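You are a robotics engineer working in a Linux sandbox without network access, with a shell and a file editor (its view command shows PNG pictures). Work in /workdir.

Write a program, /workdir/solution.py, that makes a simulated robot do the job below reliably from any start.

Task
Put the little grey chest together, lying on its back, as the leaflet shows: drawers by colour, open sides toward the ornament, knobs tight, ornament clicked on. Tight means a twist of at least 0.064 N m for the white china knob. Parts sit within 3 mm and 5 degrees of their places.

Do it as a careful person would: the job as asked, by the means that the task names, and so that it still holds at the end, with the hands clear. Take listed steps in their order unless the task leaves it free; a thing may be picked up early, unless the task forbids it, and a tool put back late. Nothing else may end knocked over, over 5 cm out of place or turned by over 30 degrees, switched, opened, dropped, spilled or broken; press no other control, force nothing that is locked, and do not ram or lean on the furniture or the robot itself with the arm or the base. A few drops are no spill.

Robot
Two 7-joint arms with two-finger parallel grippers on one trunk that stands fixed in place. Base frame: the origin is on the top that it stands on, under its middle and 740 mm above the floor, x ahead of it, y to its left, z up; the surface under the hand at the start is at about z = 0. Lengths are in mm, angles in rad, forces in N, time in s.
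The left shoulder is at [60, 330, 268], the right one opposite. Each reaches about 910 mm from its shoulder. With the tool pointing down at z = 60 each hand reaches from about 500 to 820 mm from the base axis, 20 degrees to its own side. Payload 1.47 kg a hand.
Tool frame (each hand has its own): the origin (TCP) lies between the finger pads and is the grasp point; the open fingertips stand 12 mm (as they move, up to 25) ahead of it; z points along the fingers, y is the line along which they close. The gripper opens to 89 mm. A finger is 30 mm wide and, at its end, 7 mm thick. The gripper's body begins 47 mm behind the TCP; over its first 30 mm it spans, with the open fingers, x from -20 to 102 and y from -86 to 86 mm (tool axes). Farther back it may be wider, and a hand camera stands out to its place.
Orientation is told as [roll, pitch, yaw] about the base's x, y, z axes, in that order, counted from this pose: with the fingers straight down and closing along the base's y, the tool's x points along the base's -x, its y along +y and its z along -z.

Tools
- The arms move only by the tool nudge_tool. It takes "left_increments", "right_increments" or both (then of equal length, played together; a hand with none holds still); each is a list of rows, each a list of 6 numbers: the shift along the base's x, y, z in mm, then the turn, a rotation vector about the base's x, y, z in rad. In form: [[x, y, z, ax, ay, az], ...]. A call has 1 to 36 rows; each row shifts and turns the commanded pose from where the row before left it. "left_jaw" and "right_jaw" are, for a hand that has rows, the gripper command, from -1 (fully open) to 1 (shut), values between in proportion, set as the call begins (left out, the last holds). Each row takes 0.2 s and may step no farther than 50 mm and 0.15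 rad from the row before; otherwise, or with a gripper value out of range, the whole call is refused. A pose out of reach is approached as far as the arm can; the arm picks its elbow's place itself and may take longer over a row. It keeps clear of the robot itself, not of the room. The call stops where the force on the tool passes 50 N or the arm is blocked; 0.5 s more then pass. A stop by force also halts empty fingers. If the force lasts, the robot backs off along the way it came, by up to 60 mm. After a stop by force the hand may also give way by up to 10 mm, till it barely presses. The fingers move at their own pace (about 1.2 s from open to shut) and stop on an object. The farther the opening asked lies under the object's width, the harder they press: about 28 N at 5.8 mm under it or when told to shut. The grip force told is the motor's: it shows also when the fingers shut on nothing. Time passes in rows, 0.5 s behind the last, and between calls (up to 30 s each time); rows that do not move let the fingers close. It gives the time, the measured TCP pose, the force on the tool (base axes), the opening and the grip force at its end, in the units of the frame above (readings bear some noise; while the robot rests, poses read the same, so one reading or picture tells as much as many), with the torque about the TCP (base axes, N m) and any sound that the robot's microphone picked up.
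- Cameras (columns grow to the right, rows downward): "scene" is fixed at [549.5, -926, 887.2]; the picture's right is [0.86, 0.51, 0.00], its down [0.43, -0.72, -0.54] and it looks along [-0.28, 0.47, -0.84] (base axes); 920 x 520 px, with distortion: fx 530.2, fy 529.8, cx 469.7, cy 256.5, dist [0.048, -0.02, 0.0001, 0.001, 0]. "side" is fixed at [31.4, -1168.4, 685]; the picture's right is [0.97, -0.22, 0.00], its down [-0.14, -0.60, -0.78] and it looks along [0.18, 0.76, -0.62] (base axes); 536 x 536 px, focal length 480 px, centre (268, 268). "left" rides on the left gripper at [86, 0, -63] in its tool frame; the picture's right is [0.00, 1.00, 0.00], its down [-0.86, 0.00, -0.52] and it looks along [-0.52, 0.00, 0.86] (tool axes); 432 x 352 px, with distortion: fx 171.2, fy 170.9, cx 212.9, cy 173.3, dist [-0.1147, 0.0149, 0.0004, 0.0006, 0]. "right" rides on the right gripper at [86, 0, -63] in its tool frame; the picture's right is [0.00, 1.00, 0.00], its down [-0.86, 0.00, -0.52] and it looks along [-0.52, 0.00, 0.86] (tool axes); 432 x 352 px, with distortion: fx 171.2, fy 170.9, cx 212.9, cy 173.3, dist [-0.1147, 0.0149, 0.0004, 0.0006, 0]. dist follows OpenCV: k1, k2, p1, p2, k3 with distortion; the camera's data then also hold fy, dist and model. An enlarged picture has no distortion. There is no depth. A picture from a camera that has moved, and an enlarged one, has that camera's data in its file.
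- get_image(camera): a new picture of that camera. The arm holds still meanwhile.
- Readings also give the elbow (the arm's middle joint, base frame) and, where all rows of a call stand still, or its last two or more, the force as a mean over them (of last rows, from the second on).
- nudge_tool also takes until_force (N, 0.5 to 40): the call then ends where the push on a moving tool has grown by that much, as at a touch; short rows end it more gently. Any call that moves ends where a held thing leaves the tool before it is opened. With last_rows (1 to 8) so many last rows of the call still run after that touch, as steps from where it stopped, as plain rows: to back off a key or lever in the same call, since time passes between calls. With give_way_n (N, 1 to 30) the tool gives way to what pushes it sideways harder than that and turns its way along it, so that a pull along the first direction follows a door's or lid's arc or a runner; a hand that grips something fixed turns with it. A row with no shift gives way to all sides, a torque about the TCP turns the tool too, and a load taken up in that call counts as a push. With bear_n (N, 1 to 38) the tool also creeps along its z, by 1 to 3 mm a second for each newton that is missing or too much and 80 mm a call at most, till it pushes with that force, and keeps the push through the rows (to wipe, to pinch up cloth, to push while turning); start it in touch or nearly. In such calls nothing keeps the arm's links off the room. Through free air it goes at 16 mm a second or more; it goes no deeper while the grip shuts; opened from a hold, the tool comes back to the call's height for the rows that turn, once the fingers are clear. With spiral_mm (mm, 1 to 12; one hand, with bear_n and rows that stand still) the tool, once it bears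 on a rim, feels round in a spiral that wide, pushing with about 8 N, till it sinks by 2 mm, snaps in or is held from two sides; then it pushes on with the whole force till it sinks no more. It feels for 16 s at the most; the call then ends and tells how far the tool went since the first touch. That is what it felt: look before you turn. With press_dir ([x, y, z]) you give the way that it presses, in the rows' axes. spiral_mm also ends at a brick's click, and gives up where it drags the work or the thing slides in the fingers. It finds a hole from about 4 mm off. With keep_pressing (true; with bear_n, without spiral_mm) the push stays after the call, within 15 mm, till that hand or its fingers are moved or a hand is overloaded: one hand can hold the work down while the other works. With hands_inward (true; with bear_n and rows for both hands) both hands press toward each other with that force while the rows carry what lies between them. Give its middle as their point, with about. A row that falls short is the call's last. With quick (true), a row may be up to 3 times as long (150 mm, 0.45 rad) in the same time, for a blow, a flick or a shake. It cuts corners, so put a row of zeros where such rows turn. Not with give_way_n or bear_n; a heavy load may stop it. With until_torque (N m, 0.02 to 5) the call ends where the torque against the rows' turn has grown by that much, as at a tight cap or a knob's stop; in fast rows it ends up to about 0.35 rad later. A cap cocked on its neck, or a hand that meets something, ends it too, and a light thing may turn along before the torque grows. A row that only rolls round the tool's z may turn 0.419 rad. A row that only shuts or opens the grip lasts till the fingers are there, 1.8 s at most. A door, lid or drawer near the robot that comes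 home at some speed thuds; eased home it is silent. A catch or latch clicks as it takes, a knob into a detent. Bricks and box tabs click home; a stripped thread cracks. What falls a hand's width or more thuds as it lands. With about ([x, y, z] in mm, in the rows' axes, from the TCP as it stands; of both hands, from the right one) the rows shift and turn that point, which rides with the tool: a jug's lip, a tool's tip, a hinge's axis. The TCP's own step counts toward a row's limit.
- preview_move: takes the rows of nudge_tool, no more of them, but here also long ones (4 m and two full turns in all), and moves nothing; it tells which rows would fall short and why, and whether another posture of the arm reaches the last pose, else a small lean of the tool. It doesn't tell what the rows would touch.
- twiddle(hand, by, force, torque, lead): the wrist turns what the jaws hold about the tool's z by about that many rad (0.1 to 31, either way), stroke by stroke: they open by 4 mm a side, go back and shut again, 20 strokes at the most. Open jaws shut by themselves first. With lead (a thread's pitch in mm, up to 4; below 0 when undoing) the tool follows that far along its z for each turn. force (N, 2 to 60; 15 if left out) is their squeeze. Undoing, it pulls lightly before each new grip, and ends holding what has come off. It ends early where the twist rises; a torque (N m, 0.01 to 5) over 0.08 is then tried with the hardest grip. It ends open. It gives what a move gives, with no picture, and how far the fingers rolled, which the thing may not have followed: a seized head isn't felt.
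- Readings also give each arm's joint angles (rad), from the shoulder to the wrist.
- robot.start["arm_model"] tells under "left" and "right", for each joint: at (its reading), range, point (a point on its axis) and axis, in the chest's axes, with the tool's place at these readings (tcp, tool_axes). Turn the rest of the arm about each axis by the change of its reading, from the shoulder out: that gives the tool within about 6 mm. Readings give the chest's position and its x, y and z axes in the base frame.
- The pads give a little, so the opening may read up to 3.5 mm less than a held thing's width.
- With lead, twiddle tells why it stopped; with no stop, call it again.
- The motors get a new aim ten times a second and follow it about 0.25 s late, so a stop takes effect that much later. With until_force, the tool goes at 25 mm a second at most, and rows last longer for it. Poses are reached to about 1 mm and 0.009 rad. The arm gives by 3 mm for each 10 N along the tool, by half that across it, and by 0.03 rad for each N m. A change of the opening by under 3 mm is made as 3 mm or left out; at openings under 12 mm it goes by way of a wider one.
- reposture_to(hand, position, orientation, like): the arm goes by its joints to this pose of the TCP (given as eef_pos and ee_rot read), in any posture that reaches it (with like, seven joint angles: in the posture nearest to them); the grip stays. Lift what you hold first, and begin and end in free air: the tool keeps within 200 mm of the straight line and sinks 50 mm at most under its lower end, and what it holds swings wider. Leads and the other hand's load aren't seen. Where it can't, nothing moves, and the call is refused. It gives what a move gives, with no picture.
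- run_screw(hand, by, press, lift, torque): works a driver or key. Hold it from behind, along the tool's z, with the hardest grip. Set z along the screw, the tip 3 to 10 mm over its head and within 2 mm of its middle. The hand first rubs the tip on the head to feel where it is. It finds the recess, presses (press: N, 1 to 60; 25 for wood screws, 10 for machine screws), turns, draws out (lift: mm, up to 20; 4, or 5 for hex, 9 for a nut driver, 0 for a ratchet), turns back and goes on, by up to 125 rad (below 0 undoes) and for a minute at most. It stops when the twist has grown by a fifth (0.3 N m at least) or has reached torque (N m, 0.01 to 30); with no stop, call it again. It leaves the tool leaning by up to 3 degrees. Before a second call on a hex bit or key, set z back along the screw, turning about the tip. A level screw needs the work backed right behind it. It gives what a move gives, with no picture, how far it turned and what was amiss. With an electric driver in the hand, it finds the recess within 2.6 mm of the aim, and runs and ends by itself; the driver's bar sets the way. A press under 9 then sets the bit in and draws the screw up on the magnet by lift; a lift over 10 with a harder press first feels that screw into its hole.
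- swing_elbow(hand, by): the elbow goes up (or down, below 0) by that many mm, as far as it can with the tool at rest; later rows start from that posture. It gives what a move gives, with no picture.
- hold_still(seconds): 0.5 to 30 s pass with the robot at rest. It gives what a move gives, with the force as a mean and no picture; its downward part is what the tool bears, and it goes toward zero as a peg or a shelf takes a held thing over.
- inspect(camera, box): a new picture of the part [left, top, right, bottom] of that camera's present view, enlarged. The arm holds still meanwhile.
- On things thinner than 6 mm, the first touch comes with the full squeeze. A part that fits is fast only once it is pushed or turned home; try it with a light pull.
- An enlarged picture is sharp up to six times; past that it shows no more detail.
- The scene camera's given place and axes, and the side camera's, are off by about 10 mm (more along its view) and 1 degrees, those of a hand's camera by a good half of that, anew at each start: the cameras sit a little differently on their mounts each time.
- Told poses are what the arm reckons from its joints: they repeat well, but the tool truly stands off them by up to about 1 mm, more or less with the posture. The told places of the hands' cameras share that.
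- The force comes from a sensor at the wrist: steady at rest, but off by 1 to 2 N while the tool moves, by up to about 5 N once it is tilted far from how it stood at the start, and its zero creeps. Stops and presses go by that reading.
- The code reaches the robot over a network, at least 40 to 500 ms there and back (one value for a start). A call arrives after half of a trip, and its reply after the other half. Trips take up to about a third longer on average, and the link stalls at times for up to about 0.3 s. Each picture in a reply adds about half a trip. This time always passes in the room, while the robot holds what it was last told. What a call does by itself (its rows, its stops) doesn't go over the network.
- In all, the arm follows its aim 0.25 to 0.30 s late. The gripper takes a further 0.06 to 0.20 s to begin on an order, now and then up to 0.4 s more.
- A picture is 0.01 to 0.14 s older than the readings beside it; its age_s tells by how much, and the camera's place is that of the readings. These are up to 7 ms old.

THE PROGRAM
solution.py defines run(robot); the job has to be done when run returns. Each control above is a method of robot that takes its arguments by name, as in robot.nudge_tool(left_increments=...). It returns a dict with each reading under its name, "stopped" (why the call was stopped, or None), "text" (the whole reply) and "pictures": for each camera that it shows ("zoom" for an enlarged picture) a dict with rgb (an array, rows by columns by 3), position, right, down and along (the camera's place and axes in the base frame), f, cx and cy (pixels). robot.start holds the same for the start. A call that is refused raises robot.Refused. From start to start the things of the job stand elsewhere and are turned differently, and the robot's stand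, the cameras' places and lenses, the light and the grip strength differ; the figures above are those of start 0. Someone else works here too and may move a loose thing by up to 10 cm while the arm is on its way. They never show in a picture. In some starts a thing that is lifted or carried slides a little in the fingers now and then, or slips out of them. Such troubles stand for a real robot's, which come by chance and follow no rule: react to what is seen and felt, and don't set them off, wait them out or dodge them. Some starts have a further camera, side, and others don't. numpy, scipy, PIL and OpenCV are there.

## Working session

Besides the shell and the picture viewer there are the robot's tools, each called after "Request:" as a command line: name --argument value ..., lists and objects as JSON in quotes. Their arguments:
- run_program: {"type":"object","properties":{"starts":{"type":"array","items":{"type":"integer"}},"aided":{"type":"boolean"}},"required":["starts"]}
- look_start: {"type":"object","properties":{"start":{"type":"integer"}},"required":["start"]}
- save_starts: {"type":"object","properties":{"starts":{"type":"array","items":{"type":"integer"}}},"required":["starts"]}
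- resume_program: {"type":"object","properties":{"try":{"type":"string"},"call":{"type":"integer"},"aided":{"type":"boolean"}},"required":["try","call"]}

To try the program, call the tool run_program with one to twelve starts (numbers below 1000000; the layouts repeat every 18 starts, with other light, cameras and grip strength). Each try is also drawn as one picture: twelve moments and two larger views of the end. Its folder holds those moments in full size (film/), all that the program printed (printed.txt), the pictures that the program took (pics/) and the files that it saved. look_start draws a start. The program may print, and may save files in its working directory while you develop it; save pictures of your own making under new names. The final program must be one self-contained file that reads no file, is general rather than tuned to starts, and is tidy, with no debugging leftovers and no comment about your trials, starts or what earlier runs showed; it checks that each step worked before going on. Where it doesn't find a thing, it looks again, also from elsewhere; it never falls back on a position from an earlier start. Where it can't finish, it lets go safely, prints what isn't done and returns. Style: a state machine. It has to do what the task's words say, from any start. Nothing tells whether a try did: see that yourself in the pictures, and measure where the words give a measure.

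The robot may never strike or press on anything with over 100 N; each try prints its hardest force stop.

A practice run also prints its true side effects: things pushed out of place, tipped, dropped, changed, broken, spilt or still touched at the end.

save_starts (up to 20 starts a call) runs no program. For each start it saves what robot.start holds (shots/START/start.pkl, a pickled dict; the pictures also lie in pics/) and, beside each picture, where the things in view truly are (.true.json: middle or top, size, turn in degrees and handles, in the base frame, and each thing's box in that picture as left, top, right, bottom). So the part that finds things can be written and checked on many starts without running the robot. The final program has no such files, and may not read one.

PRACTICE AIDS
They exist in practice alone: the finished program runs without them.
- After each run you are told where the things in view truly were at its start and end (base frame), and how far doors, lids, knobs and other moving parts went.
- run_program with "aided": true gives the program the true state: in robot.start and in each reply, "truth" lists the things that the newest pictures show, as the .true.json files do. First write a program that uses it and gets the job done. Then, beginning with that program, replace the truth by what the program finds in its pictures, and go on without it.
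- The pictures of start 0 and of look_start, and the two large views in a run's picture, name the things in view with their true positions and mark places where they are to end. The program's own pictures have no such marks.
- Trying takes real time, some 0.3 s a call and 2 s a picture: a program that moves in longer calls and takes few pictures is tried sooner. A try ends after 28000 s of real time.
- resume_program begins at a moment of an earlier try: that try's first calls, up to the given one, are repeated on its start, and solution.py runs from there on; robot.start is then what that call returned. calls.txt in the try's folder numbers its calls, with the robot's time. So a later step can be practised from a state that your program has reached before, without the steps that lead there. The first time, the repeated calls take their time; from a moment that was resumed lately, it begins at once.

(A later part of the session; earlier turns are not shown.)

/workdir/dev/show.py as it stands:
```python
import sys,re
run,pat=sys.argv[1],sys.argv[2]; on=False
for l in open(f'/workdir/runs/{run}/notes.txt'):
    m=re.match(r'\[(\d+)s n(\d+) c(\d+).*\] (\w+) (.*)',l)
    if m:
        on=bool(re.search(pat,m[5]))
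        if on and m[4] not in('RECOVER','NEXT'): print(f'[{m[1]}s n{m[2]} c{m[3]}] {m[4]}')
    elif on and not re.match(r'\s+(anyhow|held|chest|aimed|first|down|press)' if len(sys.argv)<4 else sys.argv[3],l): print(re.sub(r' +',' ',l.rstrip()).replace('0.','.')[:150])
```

```bash
cd /workdir && python dev/show.py 024_start6 'divider' '\s+(anyhow|held|chest|aimed|first|down|press|find|refused)' | head -150
```

```text
[107s n48 c48] PICK
 errand right [-.69 .18 -. 1.79 . 1.18 .79] -10 28 False [ 467. -663. 8.]
 seen 1.0 96 [ .022 -.211 . . . -.002]
 close .95 345 [-.488 .006 .306 . .001 .001]
 grip 6.0 [-.39 .03 .24] [. .1 .3]
 DROP long divider 131
!!! PICK: the long divider left the fingers
[178s n66 c66] FIND_PART
 examined True 5 4 [ 486. -667. 95.] [ 464. -675. 27.5] [-. -1. .01]
[213s n83 c83] PICK
 errand right [-.77 .39 -.03 1.5 . 1.27 .71] -31 28 True [ 497. -673. 27.]
 seen .85 102 [-.222 -.199 . -. . -. ]
 close .93 354 [-.395 .536 .397 .002 -.002 .002]
 grip 66.0 [-.32 -.91 -.06] [.1 .1 .6]
[249s n95 c95] SET_ASIDE
!!! SET_ASIDE: the right hand fell short: out of reach
[256s n99 c99] REROUTE
[256s n99 c99] SET_ASIDE
!!! SET_ASIDE: the right arm finds no way across
[273s n118 c106] REROUTE
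[273s n118 c106] SET_ASIDE
 aside [-2.87 .42 .13] [ .2 -.7 . ] [367. -4. 95.]
[297s n127 c115] PICK
 errand left [.29 .44 .51 1.4 . 1.57 .79] 28 15 True [367. -4. 95.]
 seen .31 88 [64.431 13.896 . -. . -3.005]
 close .43 245 [-.371 2.951 .093 -.003 -.001 .013]
!!! PICK: what lies there does not look like the long divider
[317s n137 c125] FIND_PART
 examined True 6 4 [ 40. -109. 3.] [ 399.9 -109.4 3. ] [. 1. .]
[364s n158 c146] PICK
 errand left [ .83 .1 . 1.89 . 1.16 -.75] 10 28 True [ 367. -109. 3.]
 seen .87 130 [ .257 -.062 . . -. -.002]
 close .95 348 [-.096 .061 .162 .003 -.001 .001]
 grip 66.0 [-.21 -.02 -. ] [-.4 -.2 .1]
[413s n175 c163] SET_ASIDE
 aside [ 2.5 .19 -.37] [-.4 -.5 2.5] [243. -93. 95.]
[432s n184 c172] PICK
 errand left [ .99 -.78 .42 2.81 . .6 -2.56] 28 26 True [243. -93. 95.]
 seen .48 110 [-34.878 58.085 . . -. 2.982]
!!! PICK: the long divider is not where it was
[450s n192 c180] FIND_PART
 examined True 6 6 [ 201. -121. 3.] [ 199.8 -124.4 39.6] [.32 .93 .19]
[499s n216 c204] PICK
 errand left [ 1.41 .42 -.02 1.46 -.3 1.75 2.24] 12 17 True [ 225. -145. 33.]
 seen .88 139 [ 1.05 -.485 . . -. .004]
 close .95 531 [ .09 -.436 -.245 -.001 . .002]
 grip 66.0 [-.05 -.61 -.95] [ .1 -1. 2.6]
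[555s n234 c222] SET_ASIDE
 aside [-.61 .52 -.16] [-.2 -.3 .4] [243. -47. 95.]
[577s n242 c230] PICK
 errand left [ 1.95 .26 -.47 1.7 -.3 1.57 -.84] 26 26 True [243. -47. 95.]
 seen .57 106 [-6.29 -38.84 . -. . 2.992]
 close .35 403 [ 16.64 -11.179 -.454 .002 . -.02 ]
!!! PICK: what lies there does not look like the long divider
[586s n249 c237] FIND_PART
 examined False 3 2 [ 28. -14. 95.] False False
 examined True 6 6 [215. -96. 95.] [ 251.2 -123.5 45.6] [ .44 .9 -.01]
[679s n289 c277] PICK
 errand left [ 1.17 -.13 .04 2.15 . 1.13 .34] 22 24 True [ 277. -102. 46.]
 seen .93 150 [ .706 -.968 . . . -.007]
 close .94 317 [-.243 .114 -1.051 -.002 .001 .005]
 grip 66.0 [ .2 .05 -.01] [-.4 -.6 .4]
[731s n305 c293] SET_ASIDE
 aside [ .49 .28 -.71] [-.4 -.5 .9] [433. -4. 95.]
[751s n313 c301] PICK
 errand left [-.05 -.79 1.23 2.5 . .61 1.19] 28 26 True [433. -4. 95.]
 seen .97 92 [ 1.125 -.943 . -. . -.013]
 close .9 360 [-1.251 -.471 .363 .002 -. -.002]
 grip 6.0 [ .32 -.63 -.02] [-.1 -.4 -.1]
[782s n329 c317] SET_ASIDE
 aside [-1.2 -1.11 -.27] [-.4 -.5 -.2] [40. -4. .]
[801s n337 c325] PICK
 errand right [ .7 -.08 . 2.1 . 1.13 2.28] 28 28 False [40. -4. .]
 seen 1.0 96 [-3.202 -.104 . . . -.004]
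 close .96 496 [ .05 .088 .383 . -.007 -. ]
 grip 6.0 [-.52 -.25 -.26] [ . -.1 .2]
[843s n357 c345] CARRY
[845s n360 c348] AIM
[851s n365 c353] INSERT
[866s n370 c358] CHECK
[876s n374 c362] PICK
 errand right [-.79 . -.02 2. . 1.14 -2.47] 18 28 False [ 388. -671. 8.]
 seen .95 53 [-.655 .969 . . . -.006]
 close .97 172 [ .317 -.519 .245 -.002 .001 .001]
 grip 6.0 [ .02 -.36 -.46] [-.1 -.2 .2]
 DROP right short divider 107
!!! PICK: the right short divider left the fingers
[909s n389 c377] FIND_PART
 examined True 6 4 [ 332. -712. 3.] [ 335. -708.8 17.4] [-.25 -.97 -. ]
[945s n407 c395] PICK
 errand right [-1.12 .47 .16 1.35 . 1.62 .23] 4 28 True [ 366. -697. 18.]
 seen .97 69 [-.078 .226 . . -. -.002]
 close .98 323 [-.76 .457 -.236 .001 .002 .003]
 grip 66.0 [ .31 -.67 -1.11] [-.3 .1 3.1]
[979s n420 c408] SET_ASIDE
 aside [ 3.81 -.3 -2.09] [-.1 -1.5 .9] [197. -93. 55.]
[999s n429 c417] PICK
 errand left [ 2.1 -.84 -1.3 2.36 . .97 -1.48] 28 14 True [197. -93. 55.]
 seen 1.0 46 [ 1.581 -.718 . . . -.001]
 close .95 159 [-.877 -.265 -.326 -.001 -.002 . ]
 grip 6.0 [ .2 .05 -.28] [-.2 -.4 .2]
[1040s n448 c436] SET_ASIDE
!!! SET_ASIDE: the right short divider left the fingers
[1045s n449 c437] FIND_PART
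 examined True 6 4 [211. -65. 3.] [211.7 -64.9 3. ] [. 1. .]
[1088s n470 c458] PICK
 errand left [ 1.27 -.09 . 2.1 . 1.13 2.24] 28 19 True [185. -46. 3.]
 seen .98 92 [ 1.016 -.452 . -. . -.001]
 close .96 296 [ .152 -.286 .088 -.001 .002 .001]
 grip 66.0 [-.04 .1 -.1 ] [-.1 -.5 .2]
[1137s n487 c475] SET_ASIDE
 aside [ .97 -.76 -.76] [ . -.4 .9] [253. -7. 3.]
[1156s n495 c483] PICK
 errand left [ 1.15 -.25 . 2.27 . 1.12 2.72] 19 9 True [253. -7. 3.]
 seen .88 78 [ 1.203 -1.537 . . . . ]
 close .94 347 [ .453 -.313 .098 -.006 -. .001]
 grip 66.0 [-.21 -.51 -.4 ] [-.1 -.5 .5]
[1186s n509 c497] SET_ASIDE
 aside [-.21 -.17 -.22] [-.5 -.8 .7] [16. 53. 55.]
[1212s n520 c507] PICK
 errand left [ 1.92 .26 -.61 1.73 . 1.73 -.28] 28 15 True [16. 53. 55.]
 seen 1.0 75 [ .598 .106 . -. -. .01 ]
 close 1.0 251 [-.612 .338 .302 -.001 .003 .003]
 grip 6.0 [-.48 .13 .01] [ .1 -.6 .2]
[1242s n536 c523] SET_ASIDE
 aside [.35 .29 .22] [ .1 -.7 .8] [22. -7. .]
[1269s n548 c534] PICK
 errand right [ 1.02 -.58 . 2.53 . 1.19 2.59] 28 28 False [22. -7. .]
 seen 1.0 51 [-1.154 -.512 . . . -.002]
 close .96 170 [-.344 .258 .164 . -. .001]
 grip 6.0 [ .05 -.1 .54] [-.5 -.2 .6]
[1311s n567 c553] CARRY
[1313s n570 c556] AIM
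[1320s n575 c561] INSERT
[1336s n581 c567] CHECK
[1345s n585 c571] PICK
 errand right [-.74 .09 -. 1.9 . 1.15 .74] 11 28 False [ 427. -668. 8.]
 seen .66 55 [-1.17 -5.036 . . . .006]
 close .48 172 [-.035 -.07 -.115 . . .008]
!!! PICK: what lies there does not look like the left short divider
[1359s n594 c580] FIND_PART
 examined True 6 4 [ 42. -668. 41.] [ 424. -666.7 4.8] [. .14 .99]
[1398s n613 c599] PICK
 errand right [ .94 -.97 -1.32 2. -.9 1.38 -1.8 ] 9 28 False [ 429. -666. 8.]
 seen .95 53 [ .466 -.493 . . -. -.002]
 close .94 170 [ .264 .044 .117 -.001 .002 .002]
 grip 6.0 [-.24 -.47 .33] [-.7 -.1 .2]
 DROP left short divider 118
!!! PICK: the left short divider left the fingers
[1439s n628 c614] FIND_PART
```

```bash
cd /workdir && python dev/show.py 024_start6 'drawer$' '\s+(anyhow|held|chest|aimed|first|down|press|find|refused)' | grep -v -E 'CARRY|AIM$|INSERT|CHECK' | head -150; cat dev/slips.py | head -30
```

```text
[1546s n679 c665] PICK
 errand right [ .78 -.41 . 2.41 . 1.15 .45] 28 4 False [309. -82. .]
 seen .83 63 [ 8.826 -7.234 . . . .224]
 close .95 257 [-.084 -.347 .135 .002 -.001 -. ]
 grip 56.4 [-.19 .06 .44] [-.8 -.5 .5]
 DROP green drawer 99
!!! PICK: the green drawer left the fingers
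[1576s n694 c680] FIND_PART
 examined True 6 4 [ 307. -10. 35.] [307. -99.5 35. ] [. . 1.]
[1609s n712 c698] PICK
 errand right [ .75 -.46 . 2.45 . 1.16 .47] 18 4 False [ 307. -10. .]
 seen .94 63 [-.28 -.239 . . . -.001]
 close .97 284 [-.227 -.435 .054 . -.002 .001]
 grip 56.8 [ .67 .2 -.06] [-.6 -.5 .8]
[1671s n739 c725] PICK
 errand left [1.2 .38 . 1.51 . 1.25 .17] 28 28 True [ 221. -24. .]
 seen .97 63 [ .906 -.487 . . . .002]
 close .98 285 [-.563 .191 .31 .003 .002 -.002]
 grip 56.4 [ .23 -.44 -.26] [-.1 -.7 .6]
 DROP yellow drawer 64
!!! PICK: the yellow drawer left the fingers
[1718s n758 c744] FIND_PART
 examined True 6 4 [ 194. -169. 23.] [ 193.8 -169.8 22.9] [ . -1. .05]
[1765s n781 c767] PICK
 errand left [1.19 .54 .03 1.24 . 1.66 .05] 23 28 True [ 207. -202. 21.]
 seen 1.0 58 [ .566 -.045 . . -. -.003]
 close 1.0 250 [-.429 .09 -.118 .005 .003 . ]
 grip 56.4 [-.48 -.7 -.13] [ . -.5 .4]
[1815s n799 c785] SET_ASIDE
 aside [ -1.46 -.9 -26.44] [ . -.5 -.1] [ 22. -105. 21.]
[1828s n806 c792] PICK
 errand left [ 1.15 -.74 -.17 2.81 .3 .62 -.77] 26 28 True [ 22. -105. 21.]
 seen .8 65 [ 2.229 61.016 . -. . 3.119]
 close .76 256 [-.544 -4.17 1.108 .001 -.001 .008]
!!! PICK: the yellow drawer lies otherwise than it did
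[1842s n815 c801] PICK
 errand left [ 1.55 .34 -.31 1.56 . 1.54 -.35] 28 15 True [222. -48. 21.]
 seen .98 56 [ -.929 -7.391 . . . 3.133]
 close 1.0 246 [-.388 .199 -.16 .006 .001 .003]
!!! PICK: the yellow drawer lies otherwise than it did
[1856s n823 c809] PICK
 errand right [ .9 .38 .44 1.62 -.3 1.98 2.98] 26 26 True [ 22. -118. 21.]
 seen .94 70 [-1.045 -2.097 . . -. . ]
 close .97 278 [-.142 .404 -.059 .005 -.001 .001]
 grip 56.8 [ .24 .71 -.04] [-.2 .2 .7]
[1906s n843 c829] SET_ASIDE
 aside [-.39 -.26 -.29] [-.2 . 1. ] [22. -7. .]
[1928s n853 c838] PICK
 errand right [ 1.02 -.58 . 2.53 . 1.19 2.59] 28 28 False [22. -7. .]
 seen .87 82 [-.806 .663 . . . -.002]
 close .93 386 [-.462 .614 .249 .005 .001 -. ]
 grip 56.4 [ .38 -.07 .64] [-.8 -.4 .9]
[1991s n885 c870] PICK
 errand right [ .25 -.3 -. 2.31 . 1.13 -2.84] 28 22 False [ 431. -235. .]
 seen .98 63 [ .302 -.432 . . . .018]
 close .99 281 [ .59 .412 .235 .001 -.005 -.001]
 grip 56.8 [-.63 -.1 -.56] [-.9 -.5 .9]
 DROP pink drawer 112
!!! PICK: the pink drawer left the fingers
[2023s n899 c884] FIND_PART
 examined True 6 4 [ 43. -236. 35.] [ 43.3 -236. 35. ] [. . 1.]
[2054s n916 c901] PICK
 errand right [ .25 -.3 -. 2.31 . 1.13 -2.8 ] 28 22 False [ 43. -236. .]
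 seen .98 63 [-.101 .594 . . . .002]
 close .98 283 [ .626 .414 .184 .001 -.005 -.001]
 grip 56.4 [-.65 .01 .14] [-.9 -.2 .8]
!!! PICK: the pink drawer left the fingers
[2089s n928 c913] FIND_PART
 examined True 6 4 [ 478. -219. 23.] [ 478.3 -219.3 22.9] [ . -1. .05]
[2120s n945 c930] PICK
 errand right [ .52 -.51 -.61 2.53 .3 .86 -1.38] 12 28 True [ 493. -187. 21.]
 seen .94 74 [ .375 .468 . . -. -.001]
 close .93 286 [ .231 -.3 .143 .001 -.001 .001]
 grip 56.4 [-.22 -.73 -.25] [-.9 -.3 .8]
[2157s n958 c943] SET_ASIDE
 aside [-.7 -.38 -.04] [ .4 -.9 1. ] [22. -7. .]
[2176s n966 c951] PICK
 errand right [ 1.02 -.58 . 2.53 . 1.19 .23] 28 22 False [22. -7. .]
 seen .95 63 [ .029 .487 . . . -.006]
 close .98 282 [-.011 -.465 .097 .001 -. .001]
 grip 56.4 [-.1 .22 -.16] [-.3 -.7 .9]
[2315s n1055 c1040] PICK
 errand right [ .5 -.59 . 2.54 . 1.19 .48] 28 10 False [ 327. -185. .]
 seen .9 82 [ -2.658 -12.067 . . . .168]
 close .95 361 [-.467 -.539 .056 .001 -. .002]
 grip 56.4 [-.06 -.38 .34] [-.4 -.1 1. ]
[2384s n1092 c1075] PICK
 errand left [ 1.41 -.12 . 2.14 . 1.12 1.86] 28 28 True [ 107. -172. .]
 seen .89 82 [-4.802 -2.773 . . . -.018]
 close .96 386 [-.156 -.638 .209 .001 -.001 .001]
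 grip 56.4 [ .27 -.3 -.56] [-.3 -.6 .4]
[2426s n1109 c1092] SET_ASIDE
!!! SET_ASIDE: the blue drawer left the fingers
[2428s n1110 c1093] FIND_PART
 examined True 6 4 [317. 43. 23.] [317.3 42.2 26.5] [-.01 -1. -. ]
[2485s n1135 c1118] PICK
 errand right [.45 .67 .5 1.14 . 1.86 .6 ] 28 28 True [284. 31. 26.]
 seen .97 63 [-1.801 -.394 . . . -. ]
 close .97 284 [ .334 -.321 .217 -.003 -.002 .001]
 grip 56.8 [-.43 -.03 .04] [ . -.9 1.1]
[2538s n1153 c1136] SET_ASIDE
!!! SET_ASIDE: the blue drawer left the fingers
[2542s n1154 c1137] FIND_PART
 examined True 6 4 [ 478. -244. 24.] [ 478.2 -244.2 24.3] [. 1. .]
[2575s n1171 c1154] PICK
 errand right [-.13 -.58 .25 2.61 .3 .83 2.69] 20 24 True [ 511. -231. 24.]
 seen .82 92 [ 1.106 .231 . -. . -.001]
 close .88 405 [-.156 .571 .805 .003 -.006 .003]
 grip 56.4 [-.48 -.38 .33] [-.9 .2 1.3]
[2610s n1184 c1167] SET_ASIDE
 aside [ 1.58 .06 -.66] [-.2 -1.5 1.5] [22. -7. .]
[2637s n1197 c1178] PICK
 errand right [ 1.02 -.58 . 2.53 . 1.19 1.8 ] 28 28 False [22. -7. .]
 seen .88 82 [ .561 -.742 . . . -.008]
 close .96 383 [-.654 .047 .172 .002 .002 .003]
 grip 56.4 [-. -.42 -.26] [-.6 -.4 1.3]
[2698s n1227 c1208] PICK
 errand right [ .5 . -.01 2. . 1.14 -1.25] 16 24 False [ 477. -107. .]
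 seen .95 82 [.202 .166 . . . .001]
 close .94 385 [ .438 -.443 .164 . -.001 .002]
 grip 56.4 [ .18 .23 -.06] [-.7 -.1 1.1]
import json,glob,sys,re,numpy as np
for run in sorted(sum([glob.glob(f'/workdir/runs/{a}*') for a in sys.argv[1:]],[])):
    L=[json.loads(l) for l in open(run+'/log.jsonl')]; out=[]; g=None; ng=0; held=0
    for i,e in enumerate(L):
        r=e['reply']
        for a in('left','right'):
            if e['name']=='nudge_tool' and e['kw'].get(a+'_jaw',0)>=.999 and r.get(a+'_width',0)>3: g=(a,r['clock'],np.array(r[a+'_eef_pos']),r[a+'_width']); ng+=1
        if g and g[0]+'_width' in r:
            a=g[0]
            if e['name']=='twiddle' or (e['name']=='nudge_tool' and e['kw'].get(a+'_jaw',1)<.99): held+=r['clock']-g[1]; g=None
            elif r[a+'_width']<g[3]-2.5:
                out.append(f"grasp#{ng} w{g[3]} t{r['clock']:.0f} dt{r['clock']-g[1]:.1f} heldsum{held:.0f} {e['name']} moved {(np.array(r[a+'_eef_pos'])-g[2]).round()} {r['stopped']} {[l for l in r['text'].splitlines() if 'heard' in l]}"); g=None
    print(run[-11:],ng,*out)
```

```bash
cd /workdir && python dev/slips.py 02 01 | grep grasp | cut -c1-400; python dev/calls.py 024_start6 1104 1110 | cut -c1-260;  python dev/calls.py 024_start6 1149 1154 | cut -c1-260; python dev/calls.py 024_start6 444 449 | cut -c1-260
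```

```text
1104 inspect r {'camera': 'left', 'box': [157, 112, 271, 204]} 
1105 nudge_t l 5r [ -4.9   -3.2  -53.18][  0   1 -17] until_force=15 -> t2416.3 [101.4, -175.2, 109.9] [0.0, 0.005, -2.716] F[-0.2, -0.5, 0.2] T[0.09, -0.05, -0.01] w72.8 left joints allow a turn about the tool's z of: [1.745, -1.222]
1106 nudge_t l 8r [  0.19  -0.03 -31.94][0 1 0] until_force=6 -> t2418.8 [102.0, -175.0, 78.7] [0.0, 0.005, -2.714] F[-0.3, -0.7, 0.3] T[0.12, -0.05, -0.02] w72.8 left joints allow a turn about the tool's z of: [1.745, -1.222]
1107 nudge_t l 1r [0. 0. 0.][0 0 0] left_jaw=1.0 -> t2421.1 [102.0, -174.9, 78.6] [-0.002, 0.005, -2.716] F[-0.3, -0.6, 0.4] T[0.12, -0.06, -0.02] w56.4 left joints allow a turn about the tool's z of: [1.745, -1.222]
1108 nudge_t l 7r [ 0.    0.   84.44][0 0 0]  -> t2423.4 [101.9, -174.4, 162.6] [-0.002, 0.005, -2.716] F[-0.3, -0.5, -0.5] T[0.1, -0.05, -0.03] w56.4 left joints allow a turn about the tool's z of: [1.745, -1.222]
1109 nudge_t l 5r [26.22 74.95 77.24][0 0 0]  -> t2426.1 [127.4, -100.9, 239.8] [0.0, -0.004, -2.716] F[-0.3, -0.6, 0.0] T[0.11, -0.07, -0.03] w56.4 left joints allow a turn about the tool's z of: [4.887, -1.222]
1110 repostu l to [220. -70. 240.] like [ 1.19 -0.13  0.    2.15  0.    1.12  1.98] -> t2428.0 [220.7, -69.7, 240.0] [0.0, -0.005, -2.354] F[-0.5, -0.6, 0.2] T[0.09, -0.09, -0.03] w33.2 heard: thud | stopped (left hand): the held thing left the tool; the comma
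1149 nudge_t r 9r [-15.97  -5.35 -27.72][0 0 0] until_force=6 -> t2530.9 [349.4, 52.5, 39.9] [-0.007, -0.55, -2.805] F[0.0, -1.0, 0.9] T[0.14, -0.07, -0.12] w72.8 right joints allow a turn about the tool's z of: [2.793, -4.189]
1150 nudge_t r 1r [0. 0. 0.][0 0 0] right_jaw=1.0 -> t2533.2 [348.9, 52.9, 40.3] [-0.007, -0.548, -2.805] F[0.0, -0.9, 1.1] T[0.12, -0.08, -0.11] w56.8 right joints allow a turn about the tool's z of: [2.793, -4.189]
1151 nudge_t r 5r [ 0.  0. 70.][0 0 0]  -> t2535.1 [348.7, 53.3, 110.0] [-0.007, -0.548, -2.805] F[-0.1, -0.8, 0.4] T[0.11, -0.1, -0.12] w56.8 right joints allow a turn about the tool's z of: [2.793, -4.363]
1152 nudge_t r 2r [13.13  4.4  22.59][0 0 0]  -> t2536.4 [362.1, 57.2, 132.2] [-0.007, -0.548, -2.805] F[-0.2, -0.9, 0.4] T[0.13, -0.11, -0.11] w56.8 right joints allow a turn about the tool's z of: [2.618, -4.189]
1153 nudge_t r 5r [ 30.78  10.45 107.52][0 0 0]  -> t2538.4 [393.0, 67.7, 240.0] [-0.007, -0.548, -2.805] F[-0.2, -1.0, 0.5] T[0.13, -0.12, -0.12] w56.8 right joints allow a turn about the tool's z of: [2.618, -4.014]
1154 repostu r to [ 281. -131.  240.] like [ 1.64 -1.07 -1.31  2.48  0.    1.28 -1.68] -> t2541.7 [362.3, -161.0, 322.2] [0.0, 0.747, -1.297] F[-0.8, -0.8, 0.9] T[0.04, -0.13, -0.13] w31.6 heard: thud | stopped (right hand): the held thing left the tool; the c
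444 nudge_t l 9r [-16.19 -16.32 -22.35][0 0 0] until_force=6 -> t1033.4 [238.8, -52.8, 107.0] [0.003, 0.799, 0.789] F[-0.3, -0.5, 0.1] T[0.07, -0.04, -0.02] w22.0 left joints allow a turn about the tool's z of: [2.269, -5.236]
445 nudge_t l 1r [0. 0. 0.][0 0 0] left_jaw=1.0 -> t1035.1 [239.0, -52.7, 107.0] [0.002, 0.799, 0.789] F[-0.2, -0.4, 0.2] T[0.07, -0.04, -0.02] w6.0 left joints allow a turn about the tool's z of: [2.269, -5.236]
446 nudge_t l 5r [ 0.  0. 70.][0 0 0]  -> t1037.0 [239.4, -52.3, 176.7] [-0.002, 0.798, 0.78] F[-0.2, -0.5, -0.6] T[0.04, 0.01, -0.02] w6.0 left joints allow a turn about the tool's z of: [2.269, -5.061]
447 nudge_t l 3r [18.21 18.21 25.01][0 0 0]  -> t1038.6 [258.0, -34.0, 201.4] [-0.003, 0.797, 0.778] F[-0.1, -0.4, -0.2] T[0.06, -0.03, -0.02] w6.0 left joints allow a turn about the tool's z of: [2.269, -5.061]
448 nudge_t l 3r [23.76 25.58 38.35][0 0 0]  -> t1040.2 [281.1, -9.2, 240.4] [-0.004, 0.798, 0.78] F[-0.4, -0.5, -0.4] T[0.06, -0.04, -0.01] w6.0 left joints allow a turn about the tool's z of: [2.269, -5.061]
449 repostu l to [298.   8. 240.] like [ 2.05 -0.81 -1.3   2.33  0.    1.02  1.63] -> t1044.6 [297.7, 7.2, 239.7] [-0.005, -0.639, -2.63] F[1.2, 0.1, 0.4] T[0.04, 0.07, -0.02] w0.0 heard: thud | stopped (left hand): the held thing left the tool; the commanded Traceback (most recent call last):
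  File "/workdir/dev/slips.py", line 3, in <module>
    L=[json.loads(l) for l in open(run+'/log.jsonl')]; out=[]; g=None; ng=0; held=0
                              ~~~~^^^^^^^^^^^^^^^^^^
FileNotFoundError: [Errno 2] No such file or directory: '/workdir/runs/010_start6/log.jsonl'
```

```bash
cd /workdir && for s in 10 11 14; do echo == $s; python dev/show.py 024_start$s 'divider' '\s+(anyhow|held|chest|aimed|first|down|press|find|refused)' | grep -v -E 'CARRY|AIM$|INSERT|CHECK|REROUTE' | head -75; done
```

```text
== 10
[116s n55 c55] PICK
 errand right [ .33 -.3 . 2.32 . 1.13 2. ] 21 28 False [ 421. -207. 8.]
 seen 1.0 121 [ .589 .321 . . . -.006]
 close .96 448 [-.474 .226 -.073 -. -.001 .002]
 grip 5.9 [-.03 -.1 .34] [-.4 .5 -.1]
 DROP long divider 94
!!! PICK: the long divider left the fingers
[166s n70 c70] FIND_PART
 examined False 6 5 [ 427. -146. 33.] False False
 examined True 6 6 [ 425. -211. 41.] [ 40.3 -213.7 46.6] [-. -.67 .74]
[228s n104 c104] PICK
 errand right [ .43 -.78 .29 2.75 2.65 -.67 -.46] -1 26 True [ 422. -216. 22.]
!!! PICK: the right arm cannot go down from this posture
[250s n108 c108] PICK
 errand right [ .73 -1.26 -.77 2.72 2.65 -.71 -1.35] 1 -18 True [ 422. -216. 22.]
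 seen .91 77 [ 5.095 3.981 . -. -. .003]
 close .8 145 [-1.631 -1.095 .641 .001 -.007 -.002]
 grip 5.9 [-.22 -.08 .49] [-.6 .3 -.4]
[272s n121 c121] SET_ASIDE
 aside [-.57 .17 -.87] [-.4 .3 .5] [46. 2. .]
[300s n134 c133] PICK
 errand right [ .72 .2 -. 1.76 . 1.18 2.29] 28 28 False [46. 2. .]
 seen 1.0 139 [-1.627 -3.095 . . . .003]
 close .96 503 [-.708 .249 .308 .001 .005 .002]
 grip 5.9 [ .45 .17 -.46] [ . .3 -.2]
[356s n167 c166] PICK
 errand right [ .37 -.43 . 2.42 . 1.15 2.05] 21 28 False [ 381. -203. 8.]
 seen .58 65 [-6.912 .585 . . . . ]
 close .74 207 [-.439 -1.854 .266 . -. .002]
 grip 5.9 [-.18 -.08 -.46] [.1 .2 .5]
 DROP right short divider 152
!!! PICK: the right short divider left the fingers
[381s n182 c181] FIND_PART
 examined True 6 4 [ 322. -203. 33.] [ 347.5 -212.1 54.9] [-. -.62 .79]
[412s n200 c199] PICK
 errand left [ .94 .24 .52 1.86 -.9 1.08 .21] 4 28 False [ 368. -214. 29.]
 seen .77 54 [-.945 .897 . . . -.002]
 close .8 180 [-.355 -. -.327 -. .001 -.002]
 grip 12.8 [ .44 -.61 -.74] [-.8 -.4 .7]
!!! PICK: the fingers closed to 13 mm, not on the right short divider
[464s n216 c215] FIND_PART
 examined True 6 4 [ 327. -204. 33.] [ 349.7 -212.8 53.1] [. .53 .85]
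[510s n240 c239] PICK
 errand left [-2.86 -1.09 -1.42 1.76 -1.6 1.82 -2.81] 3 28 False [ 367. -215. 25.]
 seen 1.0 46 [ .277 .517 . -. -. -.011]
 close 1.0 150 [ .05 .807 .717 -.001 . .006]
 grip 13.7 [-.66 -.18 -.11] [-.1 .6 -1.3]
!!! PICK: the fingers closed to 14 mm, not on the right short divider
[572s n265 c260] FIND_PART
!!! FIND_PART: the left arm stopped on its way: stopped (left hand): the force on the tool passed its limit at 54 N (the readings are from after the s
[582s n269 c264] PICK
[582s n269 c264] FIND_PART
 examined False 6 4 [ 363. -121. 55.] False False
 examined True 6 4 [ 388. -173. 41.] [ 353.2 -212.8 54.5] [. .49 .87]
[654s n307 c302] PICK
 errand left [-2.87 -1.13 -1.39 1.74 -1.6 1.83 -2.85] 1 28 False [ 369. -215. 26.]
 seen .95 49 [ .594 .903 . . -. -.01 ]
 close .99 161 [ .339 -.21 -.119 -.001 -.001 .004]
 grip 12.8 [-.65 -.76 -.04] [-1. .7 -1.8]
!!! PICK: the fingers closed to 13 mm, not on the right short divider
[717s n326 c321] FIND_PART
 examined True 6 4 [ 356. -185. 55.] [ 359.6 -213. 56.1] [. .55 .83]
[761s n349 c344] PICK
!!! PICK: no hand has room to take the right short divider
[761s n349 c344] DRAG
 drag 6 left [ 362. -213. 99.] [ 5. 4. .]
[810s n362 c357] FIND_PART
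 examined True 6 4 [ 333. -194. 41.] [ 331.9 -192.9 42. ] [-. -.04 1. ]
[853s n385 c380] PICK
!!! PICK: no hand has room to take the right short divider
[853s n385 c380] DRAG
 drag 8 left [ 33. -193. 116.] [-39. 6. .]
[901s n398 c393] FIND_PART
 examined True 6 4 [ 33. -193. 41.] [ 326.8 -192.1 41.2] [ . -.11 .99]
[942s n421 c416] PICK
== 11
[117s n55 c55] PICK
 errand right [ .26 -.32 -. 2.33 . 1.13 -1.31] 21 28 False [ 425. -233. 8.]
 seen 1.0 124 [ .074 -.642 . . . -.002]
 close .96 446 [ .616 -.373 -.408 -. -.006 .001]
 grip 6.0 [ .1 .27 -.16] [. .2 .3]
 DROP long divider 101
!!! PICK: the long divider left the fingers
[169s n70 c70] FIND_PART
 examined True 6 6 [ 462. -161. 95.] [ 465.4 -214.5 28.9] [ . -.57 -.82]
[201s n90 c90] PICK
 errand right [ .31 .67 -.99 1.52 .9 2.17 -2. ] -67 28 True [ 484. -215. 56.]
 seen .58 116 [.66 2.721 . . . .016]
!!! PICK: the long divider is not where it was
[229s n96 c96] FIND_PART
 examined False 6 6 [ 465. -157. 95.] False False
 examined False 6 5 [ 408. -282. 95.] False False
 examined True 6 5 [ 457. -32. 95.] [ 463.6 -277.7 29.1] [ . -.58 -.82]
[320s n145 c145] PICK
 errand right [ .13 .79 -1.01 1.34 .9 2.3 -2.08] -51 28 True [ 483. -278. 56.]
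 seen .62 115 [ .294 8.699 . -. . .011]
!!! PICK: the long divider is not where it was
[342s n152 c152] FIND_PART
 examined True 6 6 [ 462. -166. 95.] [ 465.3 -219.4 29.1] [-.01 .57 -.82]
[373s n172 c172] PICK
 errand right [ .29 .68 -.99 1.5 .9 2.19 -2. ] -65 28 True [ 484. -22. 56.]
 seen .55 123 [-.067 -5.047 . -. -. -.003]
!!! PICK: the long divider is not where it was
[400s n178 c178] FIND_PART
 examined False 6 6 [ 466. -16. 95.] False False
 examined True 6 5 [ 407. -287. 95.] [ 463.4 -245.9 28. ] [ . -.61 .79]
[463s n212 c212] PICK
 errand left [ 2.76 -1.35 -1.64 1.65 -.3 .74 -.51] -20 13 True [ 443. -245. 2.]
 seen .45 117 [31.915 5.704 . . . -3.106]
!!! PICK: the long divider is not where it was
[500s n222 c222] FIND_PART
 examined True 6 6 [ 473. -245. 3.] [ 473.1 -245.7 3. ] [ . -1. .]
[541s n246 c246] PICK
 errand right [ .03 -.19 -. 2.21 . 1.12 -1.54] -2 19 True [ 44. -246. 3.]
 seen .92 105 [ .209 -.422 . . -. .003]
 close .85 307 [ .425 .032 .006 -.001 -. -.003]
 grip 66.0 [-.47 .1 -. ] [-.1 -.1 .8]
[575s n258 c258] SET_ASIDE
 aside [-2.45 -.85 .04] [-.3 -.5 1.2] [313. -7. 95.]
[595s n269 c268] PICK
 errand left [ .19 -.59 1.15 2.34 . .91 -1.83] 28 17 True [313. -7. 95.]
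 seen .51 91 [-62.842 8.6 . -. -. -3.133]
!!! PICK: the long divider is not where it was
[615s n280 c279] FIND_PART
 examined True 6 4 [ 283. -16. 3.] [ 281.4 -159.5 3. ] [. 1. .]
[662s n302 c301] PICK
 errand left [ 1.09 .01 -. 2. . 1.14 -.49] 25 17 True [ 314. -16. 3.]
 seen .91 129 [ .218 -1.129 . -. . -.001]
 close .96 525 [-.252 .243 -.168 .009 .004 .001]
 grip 66.0 [ .28 -.33 -.2 ] [-.4 . .2]
[707s n319 c318] SET_ASIDE
 aside [-.06 .18 -.05] [.2 .7 .3] [16. -7. 95.]
[726s n328 c327] PICK
 errand left [ 1.65 .43 -.32 1.45 . 1.81 2.89] 28 24 True [16. -7. 95.]
 seen .43 100 [ 1.117 -3.846 . -. -. .111]
 close .65 289 [-1.623 -.811 -.7 .001 -. -.033]
!!! PICK: the long divider lies otherwise than it did
[740s n337 c336] PICK
 errand left [-.21 -1.35 1.52 1.63 .3 1.67 1.58] 26 17 True [17. -65. 95.]
 seen .42 110 [-51.185 -25.402 . . -. -3.038]
!!! PICK: the long divider is not where it was
[758s n351 c346] FIND_PART
 examined False 6 5 [ 314. -191. 95.] False False
 examined False 6 4 [ 283. -184. 95.] False False
 examined False 6 5 [139. -75. 95.] False False
 examined False 5 5 [ 162. -271. 95.] False False
 examined True 8 6 [ 73. -64. 3.] [ 72.9 -64.9 3. ] [ . -1. .]
[962s n448 c443] PICK
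 errand left [ 1.36 -.29 -. 2.3 . 1.13 -1.53] 10 17 True [ 65. -33. 3.]
 seen .93 124 [ .401 -.415 . . -. -. ]
 close .94 516 [ .071 .365 -.107 .002 -.009 .001]
== 14
[118s n54 c54] PICK
 errand right [ .73 .04 -. 1.95 . 1.14 -.99] 21 28 False [422. -7. 8.]
 seen 1.0 94 [ .681 .148 . . . -.005]
 close .96 339 [ .278 -.189 -.317 -. -. .001]
 grip 5.9 [-.18 -.19 -.16] [-.4 . .1]
 DROP long divider 126
!!! PICK: the long divider left the fingers
[171s n69 c69] FIND_PART
 examined True 6 4 [444. 37. 41.] [47.7 13.7 22.8] [. .77 .64]
[239s n101 c101] PICK
!!! PICK: no hand has room to take the long divider
[239s n101 c101] DRAG
 drag 6 left [469. 14. 66.] [ -. -4. .]
[280s n110 c110] FIND_PART
 examined True 6 4 [473. -. 3.] [472.7 . 11.2] [-. .96 .29]
[351s n141 c141] PICK
!!! PICK: no hand has room to take the long divider
[351s n141 c141] DRAG
 drag 5 left [472. . 55.] [ 1. -4. .]
[399s n155 c155] FIND_PART
 examined True 6 4 [473. -28. 3.] [473.5 -28.8 3. ] [ . -1. .]
[469s n186 c186] PICK
 errand left [ .8 .44 -. 1.42 . 1.28 -.72] 4 28 True [441. -31. 3.]
 seen .96 97 [-.876 1.353 . -. -. .002]
 close .96 356 [-.42 .096 .463 .003 -.001 .001]
 grip 66.1 [.28 .15 .3 ] [. .1 .1]
[519s n204 c204] SET_ASIDE
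!!! SET_ASIDE: the left hand fell short: out of reach
[526s n208 c208] SET_ASIDE
!!! SET_ASIDE: the left hand fell short: out of reach
[541s n219 c216] SET_ASIDE
!!! SET_ASIDE: the left hand fell short: out of reach
[556s n230 c224] SET_ASIDE
!!! SET_ASIDE: the left hand fell short: out of reach
[571s n241 c232] SET_ASIDE
!!! SET_ASIDE: the left hand fell short: out of reach
[587s n252 c240] SET_ASIDE
!!! SET_ASIDE: the left hand fell short: out of reach
[602s n263 c248] SET_ASIDE
 aside [-2.43 .71 -.76] [ .7 .2 -.3] [ 197. -137. 95.]
[631s n278 c261] PICK
 errand right [ 1.23 -.86 -1.11 2.45 . 1.5 1.23] 28 28 True [ 197. -137. 95.]
 seen .36 118 [ 59.996 -36.915 . -. -. -3.04 ]
!!! PICK: the long divider is not where it was
[658s n290 c273] FIND_PART
 examined True 6 4 [ 176. -206. 3.] [ 175.6 -204.9 3. ] [. 1. .]
[696s n308 c291] PICK
 errand left [ 1.25 .12 -. 1.86 . 1.16 2.09] 28 28 True [ 151. -183. 3.]
 seen .87 101 [-.427 1.888 . -. . .002]
 close .95 374 [ .194 -.299 .334 -.005 .003 -.001]
 grip 66.1 [-.73 -.05 -.3 ] [-.5 .1 .1]
[745s n325 c308] SET_ASIDE
!!! SET_ASIDE: the left hand fell short: stopped in row 4 (left hand): the force on the tool changed by as much as was asked; the commanded pose now l
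[755s n330 c313] SET_ASIDE
 aside [-.24 -.29 -.25] [.4 .5 .5] [ 253. -16. 95.]
[783s n347 c326] PICK
 errand left [-2.73 -1.41 -1.1 2.05 -1.6 2.33 -.8 ] 20 24 True [ 253. -16. 95.]
!!! PICK: the left arm finds no way across
[790s n350 c329] PICK
 errand right [ .87 -1.19 .27 2.78 . 1.37 -2.15] 28 14 True [ 253. -16. 95.]
 seen .24 107 [1.797 -5.295 . -. . .16 ]
 close .34 345 [ 1.381 2.519 -.265 -. . .029]
!!! PICK: what lies there does not look like the long divider
[827s n360 c339] FINISH
```

```bash
cd /workdir && python dev/calls.py 024_start14 204 219 q | cut -c1-400; python dev/calls.py 024_start6 95 101 q | cut -c1-400
```

```text
204 nudge_t l 6r [  1.4   -1.35 134.44][0 0 0]  -> t519.2 [476.6, -98.5, 240.2] [0.0, 0.0, 1.628] F[-0.5, -0.1, -1.0] T[-0.02, -0.07, 0.0] w66.1 q[ 0.76  0.44  0.06  1.43 -0.02  1.28 -0.7 ] left joints allow a turn about the tool's z of: [2.443, -4.014]
205 repostu l to [290.  93. 340.] like [ 0.87 -0.5  -0.05  2.19 -0.02  1.45 -0.69] -> t521.5 [289.1, 93.4, 340.0] [0.0, -0.003, 1.629] F[-0.3, 0.3, -0.4] T[-0.08, -0.04, 0.0] w66.1 q[ 0.83 -0.5  -0.02  2.19 -0.01  1.46 -0.7 ] 
206 repostu l to [370. -28. 240.] like [ 2.05 -1.61 -1.65  2.73  0.   -0.07 -1.66] -> t524.8 [369.5, -27.8, 240.1] [-0.285, 1.571, 1.288] F[0.7, 0.5, -0.5] T[-0.04, 0.01, -0.11] w66.1 q[ 2.05 -1.61 -1.65  2.74 -0.02 -0.07 -1.65] 
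207 preview l 2r [  0.2  -84.88 -74.79][0 0 0]  every row is in reach
208 nudge_t l 2r [  0.2    0.12 -34.79][0 0 0]  -> t526.2 [367.9, -28.1, 218.4] [-2.771, 1.548, -1.204] F[0.5, 0.8, 25.1] T[-0.46, 0.27, -0.14] w66.1 q[ 2.04 -1.68 -1.74  2.72 -0.06 -0.05 -1.72] left joints allow a turn about the tool's z of: [2.269, -5.934]
209 nudge_t l 1r [ 2.1  0.6 21.6][0 0 0]  -> t528.6 [372.1, -26.7, 227.2] [-0.48, 1.567, 1.093] F[0.1, 0.7, -0.2] T[0.0, 0.01, -0.04] w66.1 q[ 2.04 -1.63 -1.69  2.72 -0.04 -0.06 -1.67] left joints allow a turn about the tool's z of: [2.443, -5.76]
210 repostu l to [276.  81. 340.] like [ 1.78 -1.69 -1.08  2.61  2.65 -0.44  2.49] REFUSED it found no way there; nothing moved
211 repostu l to [407.  36. 229.] like [ 1.91 -1.66 -1.39  2.67  1.31 -0.25  0.41] REFUSED it found no way there; nothing moved
212 repostu l to [415.   6. 226.] like [ 1.98 -1.64 -1.54  2.7   0.63 -0.16 -0.63] -> t531.5 [414.8, 6.2, 225.9] [1.553, -0.009, -2.978] F[0.3, 0.4, -0.3] T[-0.02, -0.01, -0.06] w66.1 q[ 1.98 -1.64 -1.53  2.69  0.68 -0.16 -0.66] 
213 repostu l to [407.  36. 229.] like [ 1.91 -1.66 -1.39  2.67  1.31 -0.25  0.41] -> t533.8 [407.2, 36.2, 229.0] [-0.306, -1.496, -1.042] F[0.4, 0.5, -0.5] T[-0.05, 0.01, -0.09] w66.1 q[ 1.91 -1.65 -1.39  2.67  1.29 -0.24  0.43] 
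214 repostu l to [276.  81. 340.] like [ 1.78 -1.69 -1.08  2.61  2.65 -0.44  2.49] REFUSED it found no way there; nothing moved
215 repostu l to [356.  57. 261.] like [ 1.84 -1.67 -1.23  2.64  1.97 -0.34  1.46] -> t536.2 [355.4, 57.0, 261.2] [-1.478, 0.03, 0.159] F[1.2, -0.2, 0.3] T[0.02, 0.06, -0.13] w66.1 q[ 1.84 -1.66 -1.24  2.63  2.01 -0.34  1.41] 
216 repostu l to [276.  81. 340.] like [ 1.78 -1.69 -1.08  2.61  2.65 -0.44  2.49] -> t538.3 [275.7, 80.8, 340.1] [-1.883, 1.569, -0.314] F[0.7, 0.5, -0.6] T[-0.05, 0.01, -0.12] w66.1 q[ 1.78 -1.68 -1.09  2.61  2.68 -0.44  2.44] 
217 repostu l to [370. -28. 240.] like [ 2.22 -1.69 -1.51  2.24  2.65 -0.28  2.02] -> t539.8 [370.8, -27.9, 239.4] [-0.618, 1.569, 0.949] F[0.7, 0.4, -1.3] T[-0.09, 0.01, -0.1] w66.1 q[ 2.22 -1.7  -1.5   2.25  2.6  -0.29  2.07] 
218 preview l 2r [ -0.32 -84.84 -74.51][0 0 1]  every row is in reach
219 nudge_t l 2r [ -0.32   0.16 -34.51][0 0 1]  -> t541.3 [370.3, -27.4, 217.7] [-3.075, 1.548, -1.502] F[0.1, 1.5, 24.8] T[-0.3, 0.13, -0.08] w66.1 q[ 2.21 -1.79 -1.55  2.25  2.55 -0.3   2.02] left joints allow a turn about the tool's z of: [5.76, -1.571]
95 nudge_t r 5r [ -0.12  -0.74 113.92][0 0 0]  -> t249.2 [470.3, -744.4, 239.1] [0.014, 0.0, 1.641] F[-0.2, 0.0, -0.2] T[-0.03, -0.01, 0.0] w66.0 q[-0.72  0.39 -0.08  1.5   0.02  1.26  0.7 ] right joints allow a turn about the tool's z of: [2.443, -4.189]
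96 repostu r to [ 445. -502.  410.] like [ 0.5  -0.56 -0.86  1.95  0.01  1.32 -0.48] -> t251.9 [445.2, -501.7, 410.5] [-0.287, 0.419, -3.053] F[-0.5, -0.2, -0.2] T[-0.01, -0.07, -0.01] w66.0 q[ 0.48 -0.55 -0.85  1.95  0.03  1.32 -0.5 ] 
97 repostu r to [ 290. -140.  240.] like [ 1.73 -1.52 -1.65  2.4   0.    1.37 -1.66] -> t254.8 [289.7, -139.5, 240.1] [-0.246, 1.565, -1.03] F[0.6, -1.6, -0.3] T[-0.01, -0.03, -0.11] w66.0 q[ 1.74 -1.51 -1.64  2.4   0.    1.37 -1.66] 
98 preview r 2r [-59.98  59.9  -74.79][1 1 0]  every row is in reach
99 nudge_t r 2r [  0.12  -0.2  -34.77][1 1 0]  -> t256.5 [288.2, -140.5, 214.0] [2.772, 1.546, 1.991] F[-2.7, -6.0, 26.1] T[0.19, 0.24, -0.02] w66.0 q[ 1.74 -1.53 -1.72  2.39 -0.04  1.37 -1.72] right joints allow a turn about the tool's z of: [5.585, -1.571]
100 nudge_t r 2r [ 1.8  0.5 26. ][0 0 0]  -> t258.3 [292.3, -140.2, 231.7] [2.478, 1.569, 1.691] F[0.4, -1.5, -0.5] T[0.0, -0.02, -0.11] w66.0 q[ 1.74 -1.52 -1.67  2.39 -0.01  1.37 -1.68] right joints allow a turn about the tool's z of: [5.585, -1.745]
101 repostu r to [ 175. -130.  430.] like [ 1.23 -1.35 -0.04  2.55 -0.16  1.29  0.14] -> t261.5 [175.0, -130.4, 430.3] [0.026, 0.658, -2.065] F[-0.3, -0.3, 0.0] T[0.0, -0.04, -0.01] w66.0 q[ 1.2  -1.35 -0.03  2.55 -0.13  1.28  0.1 ] 
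```

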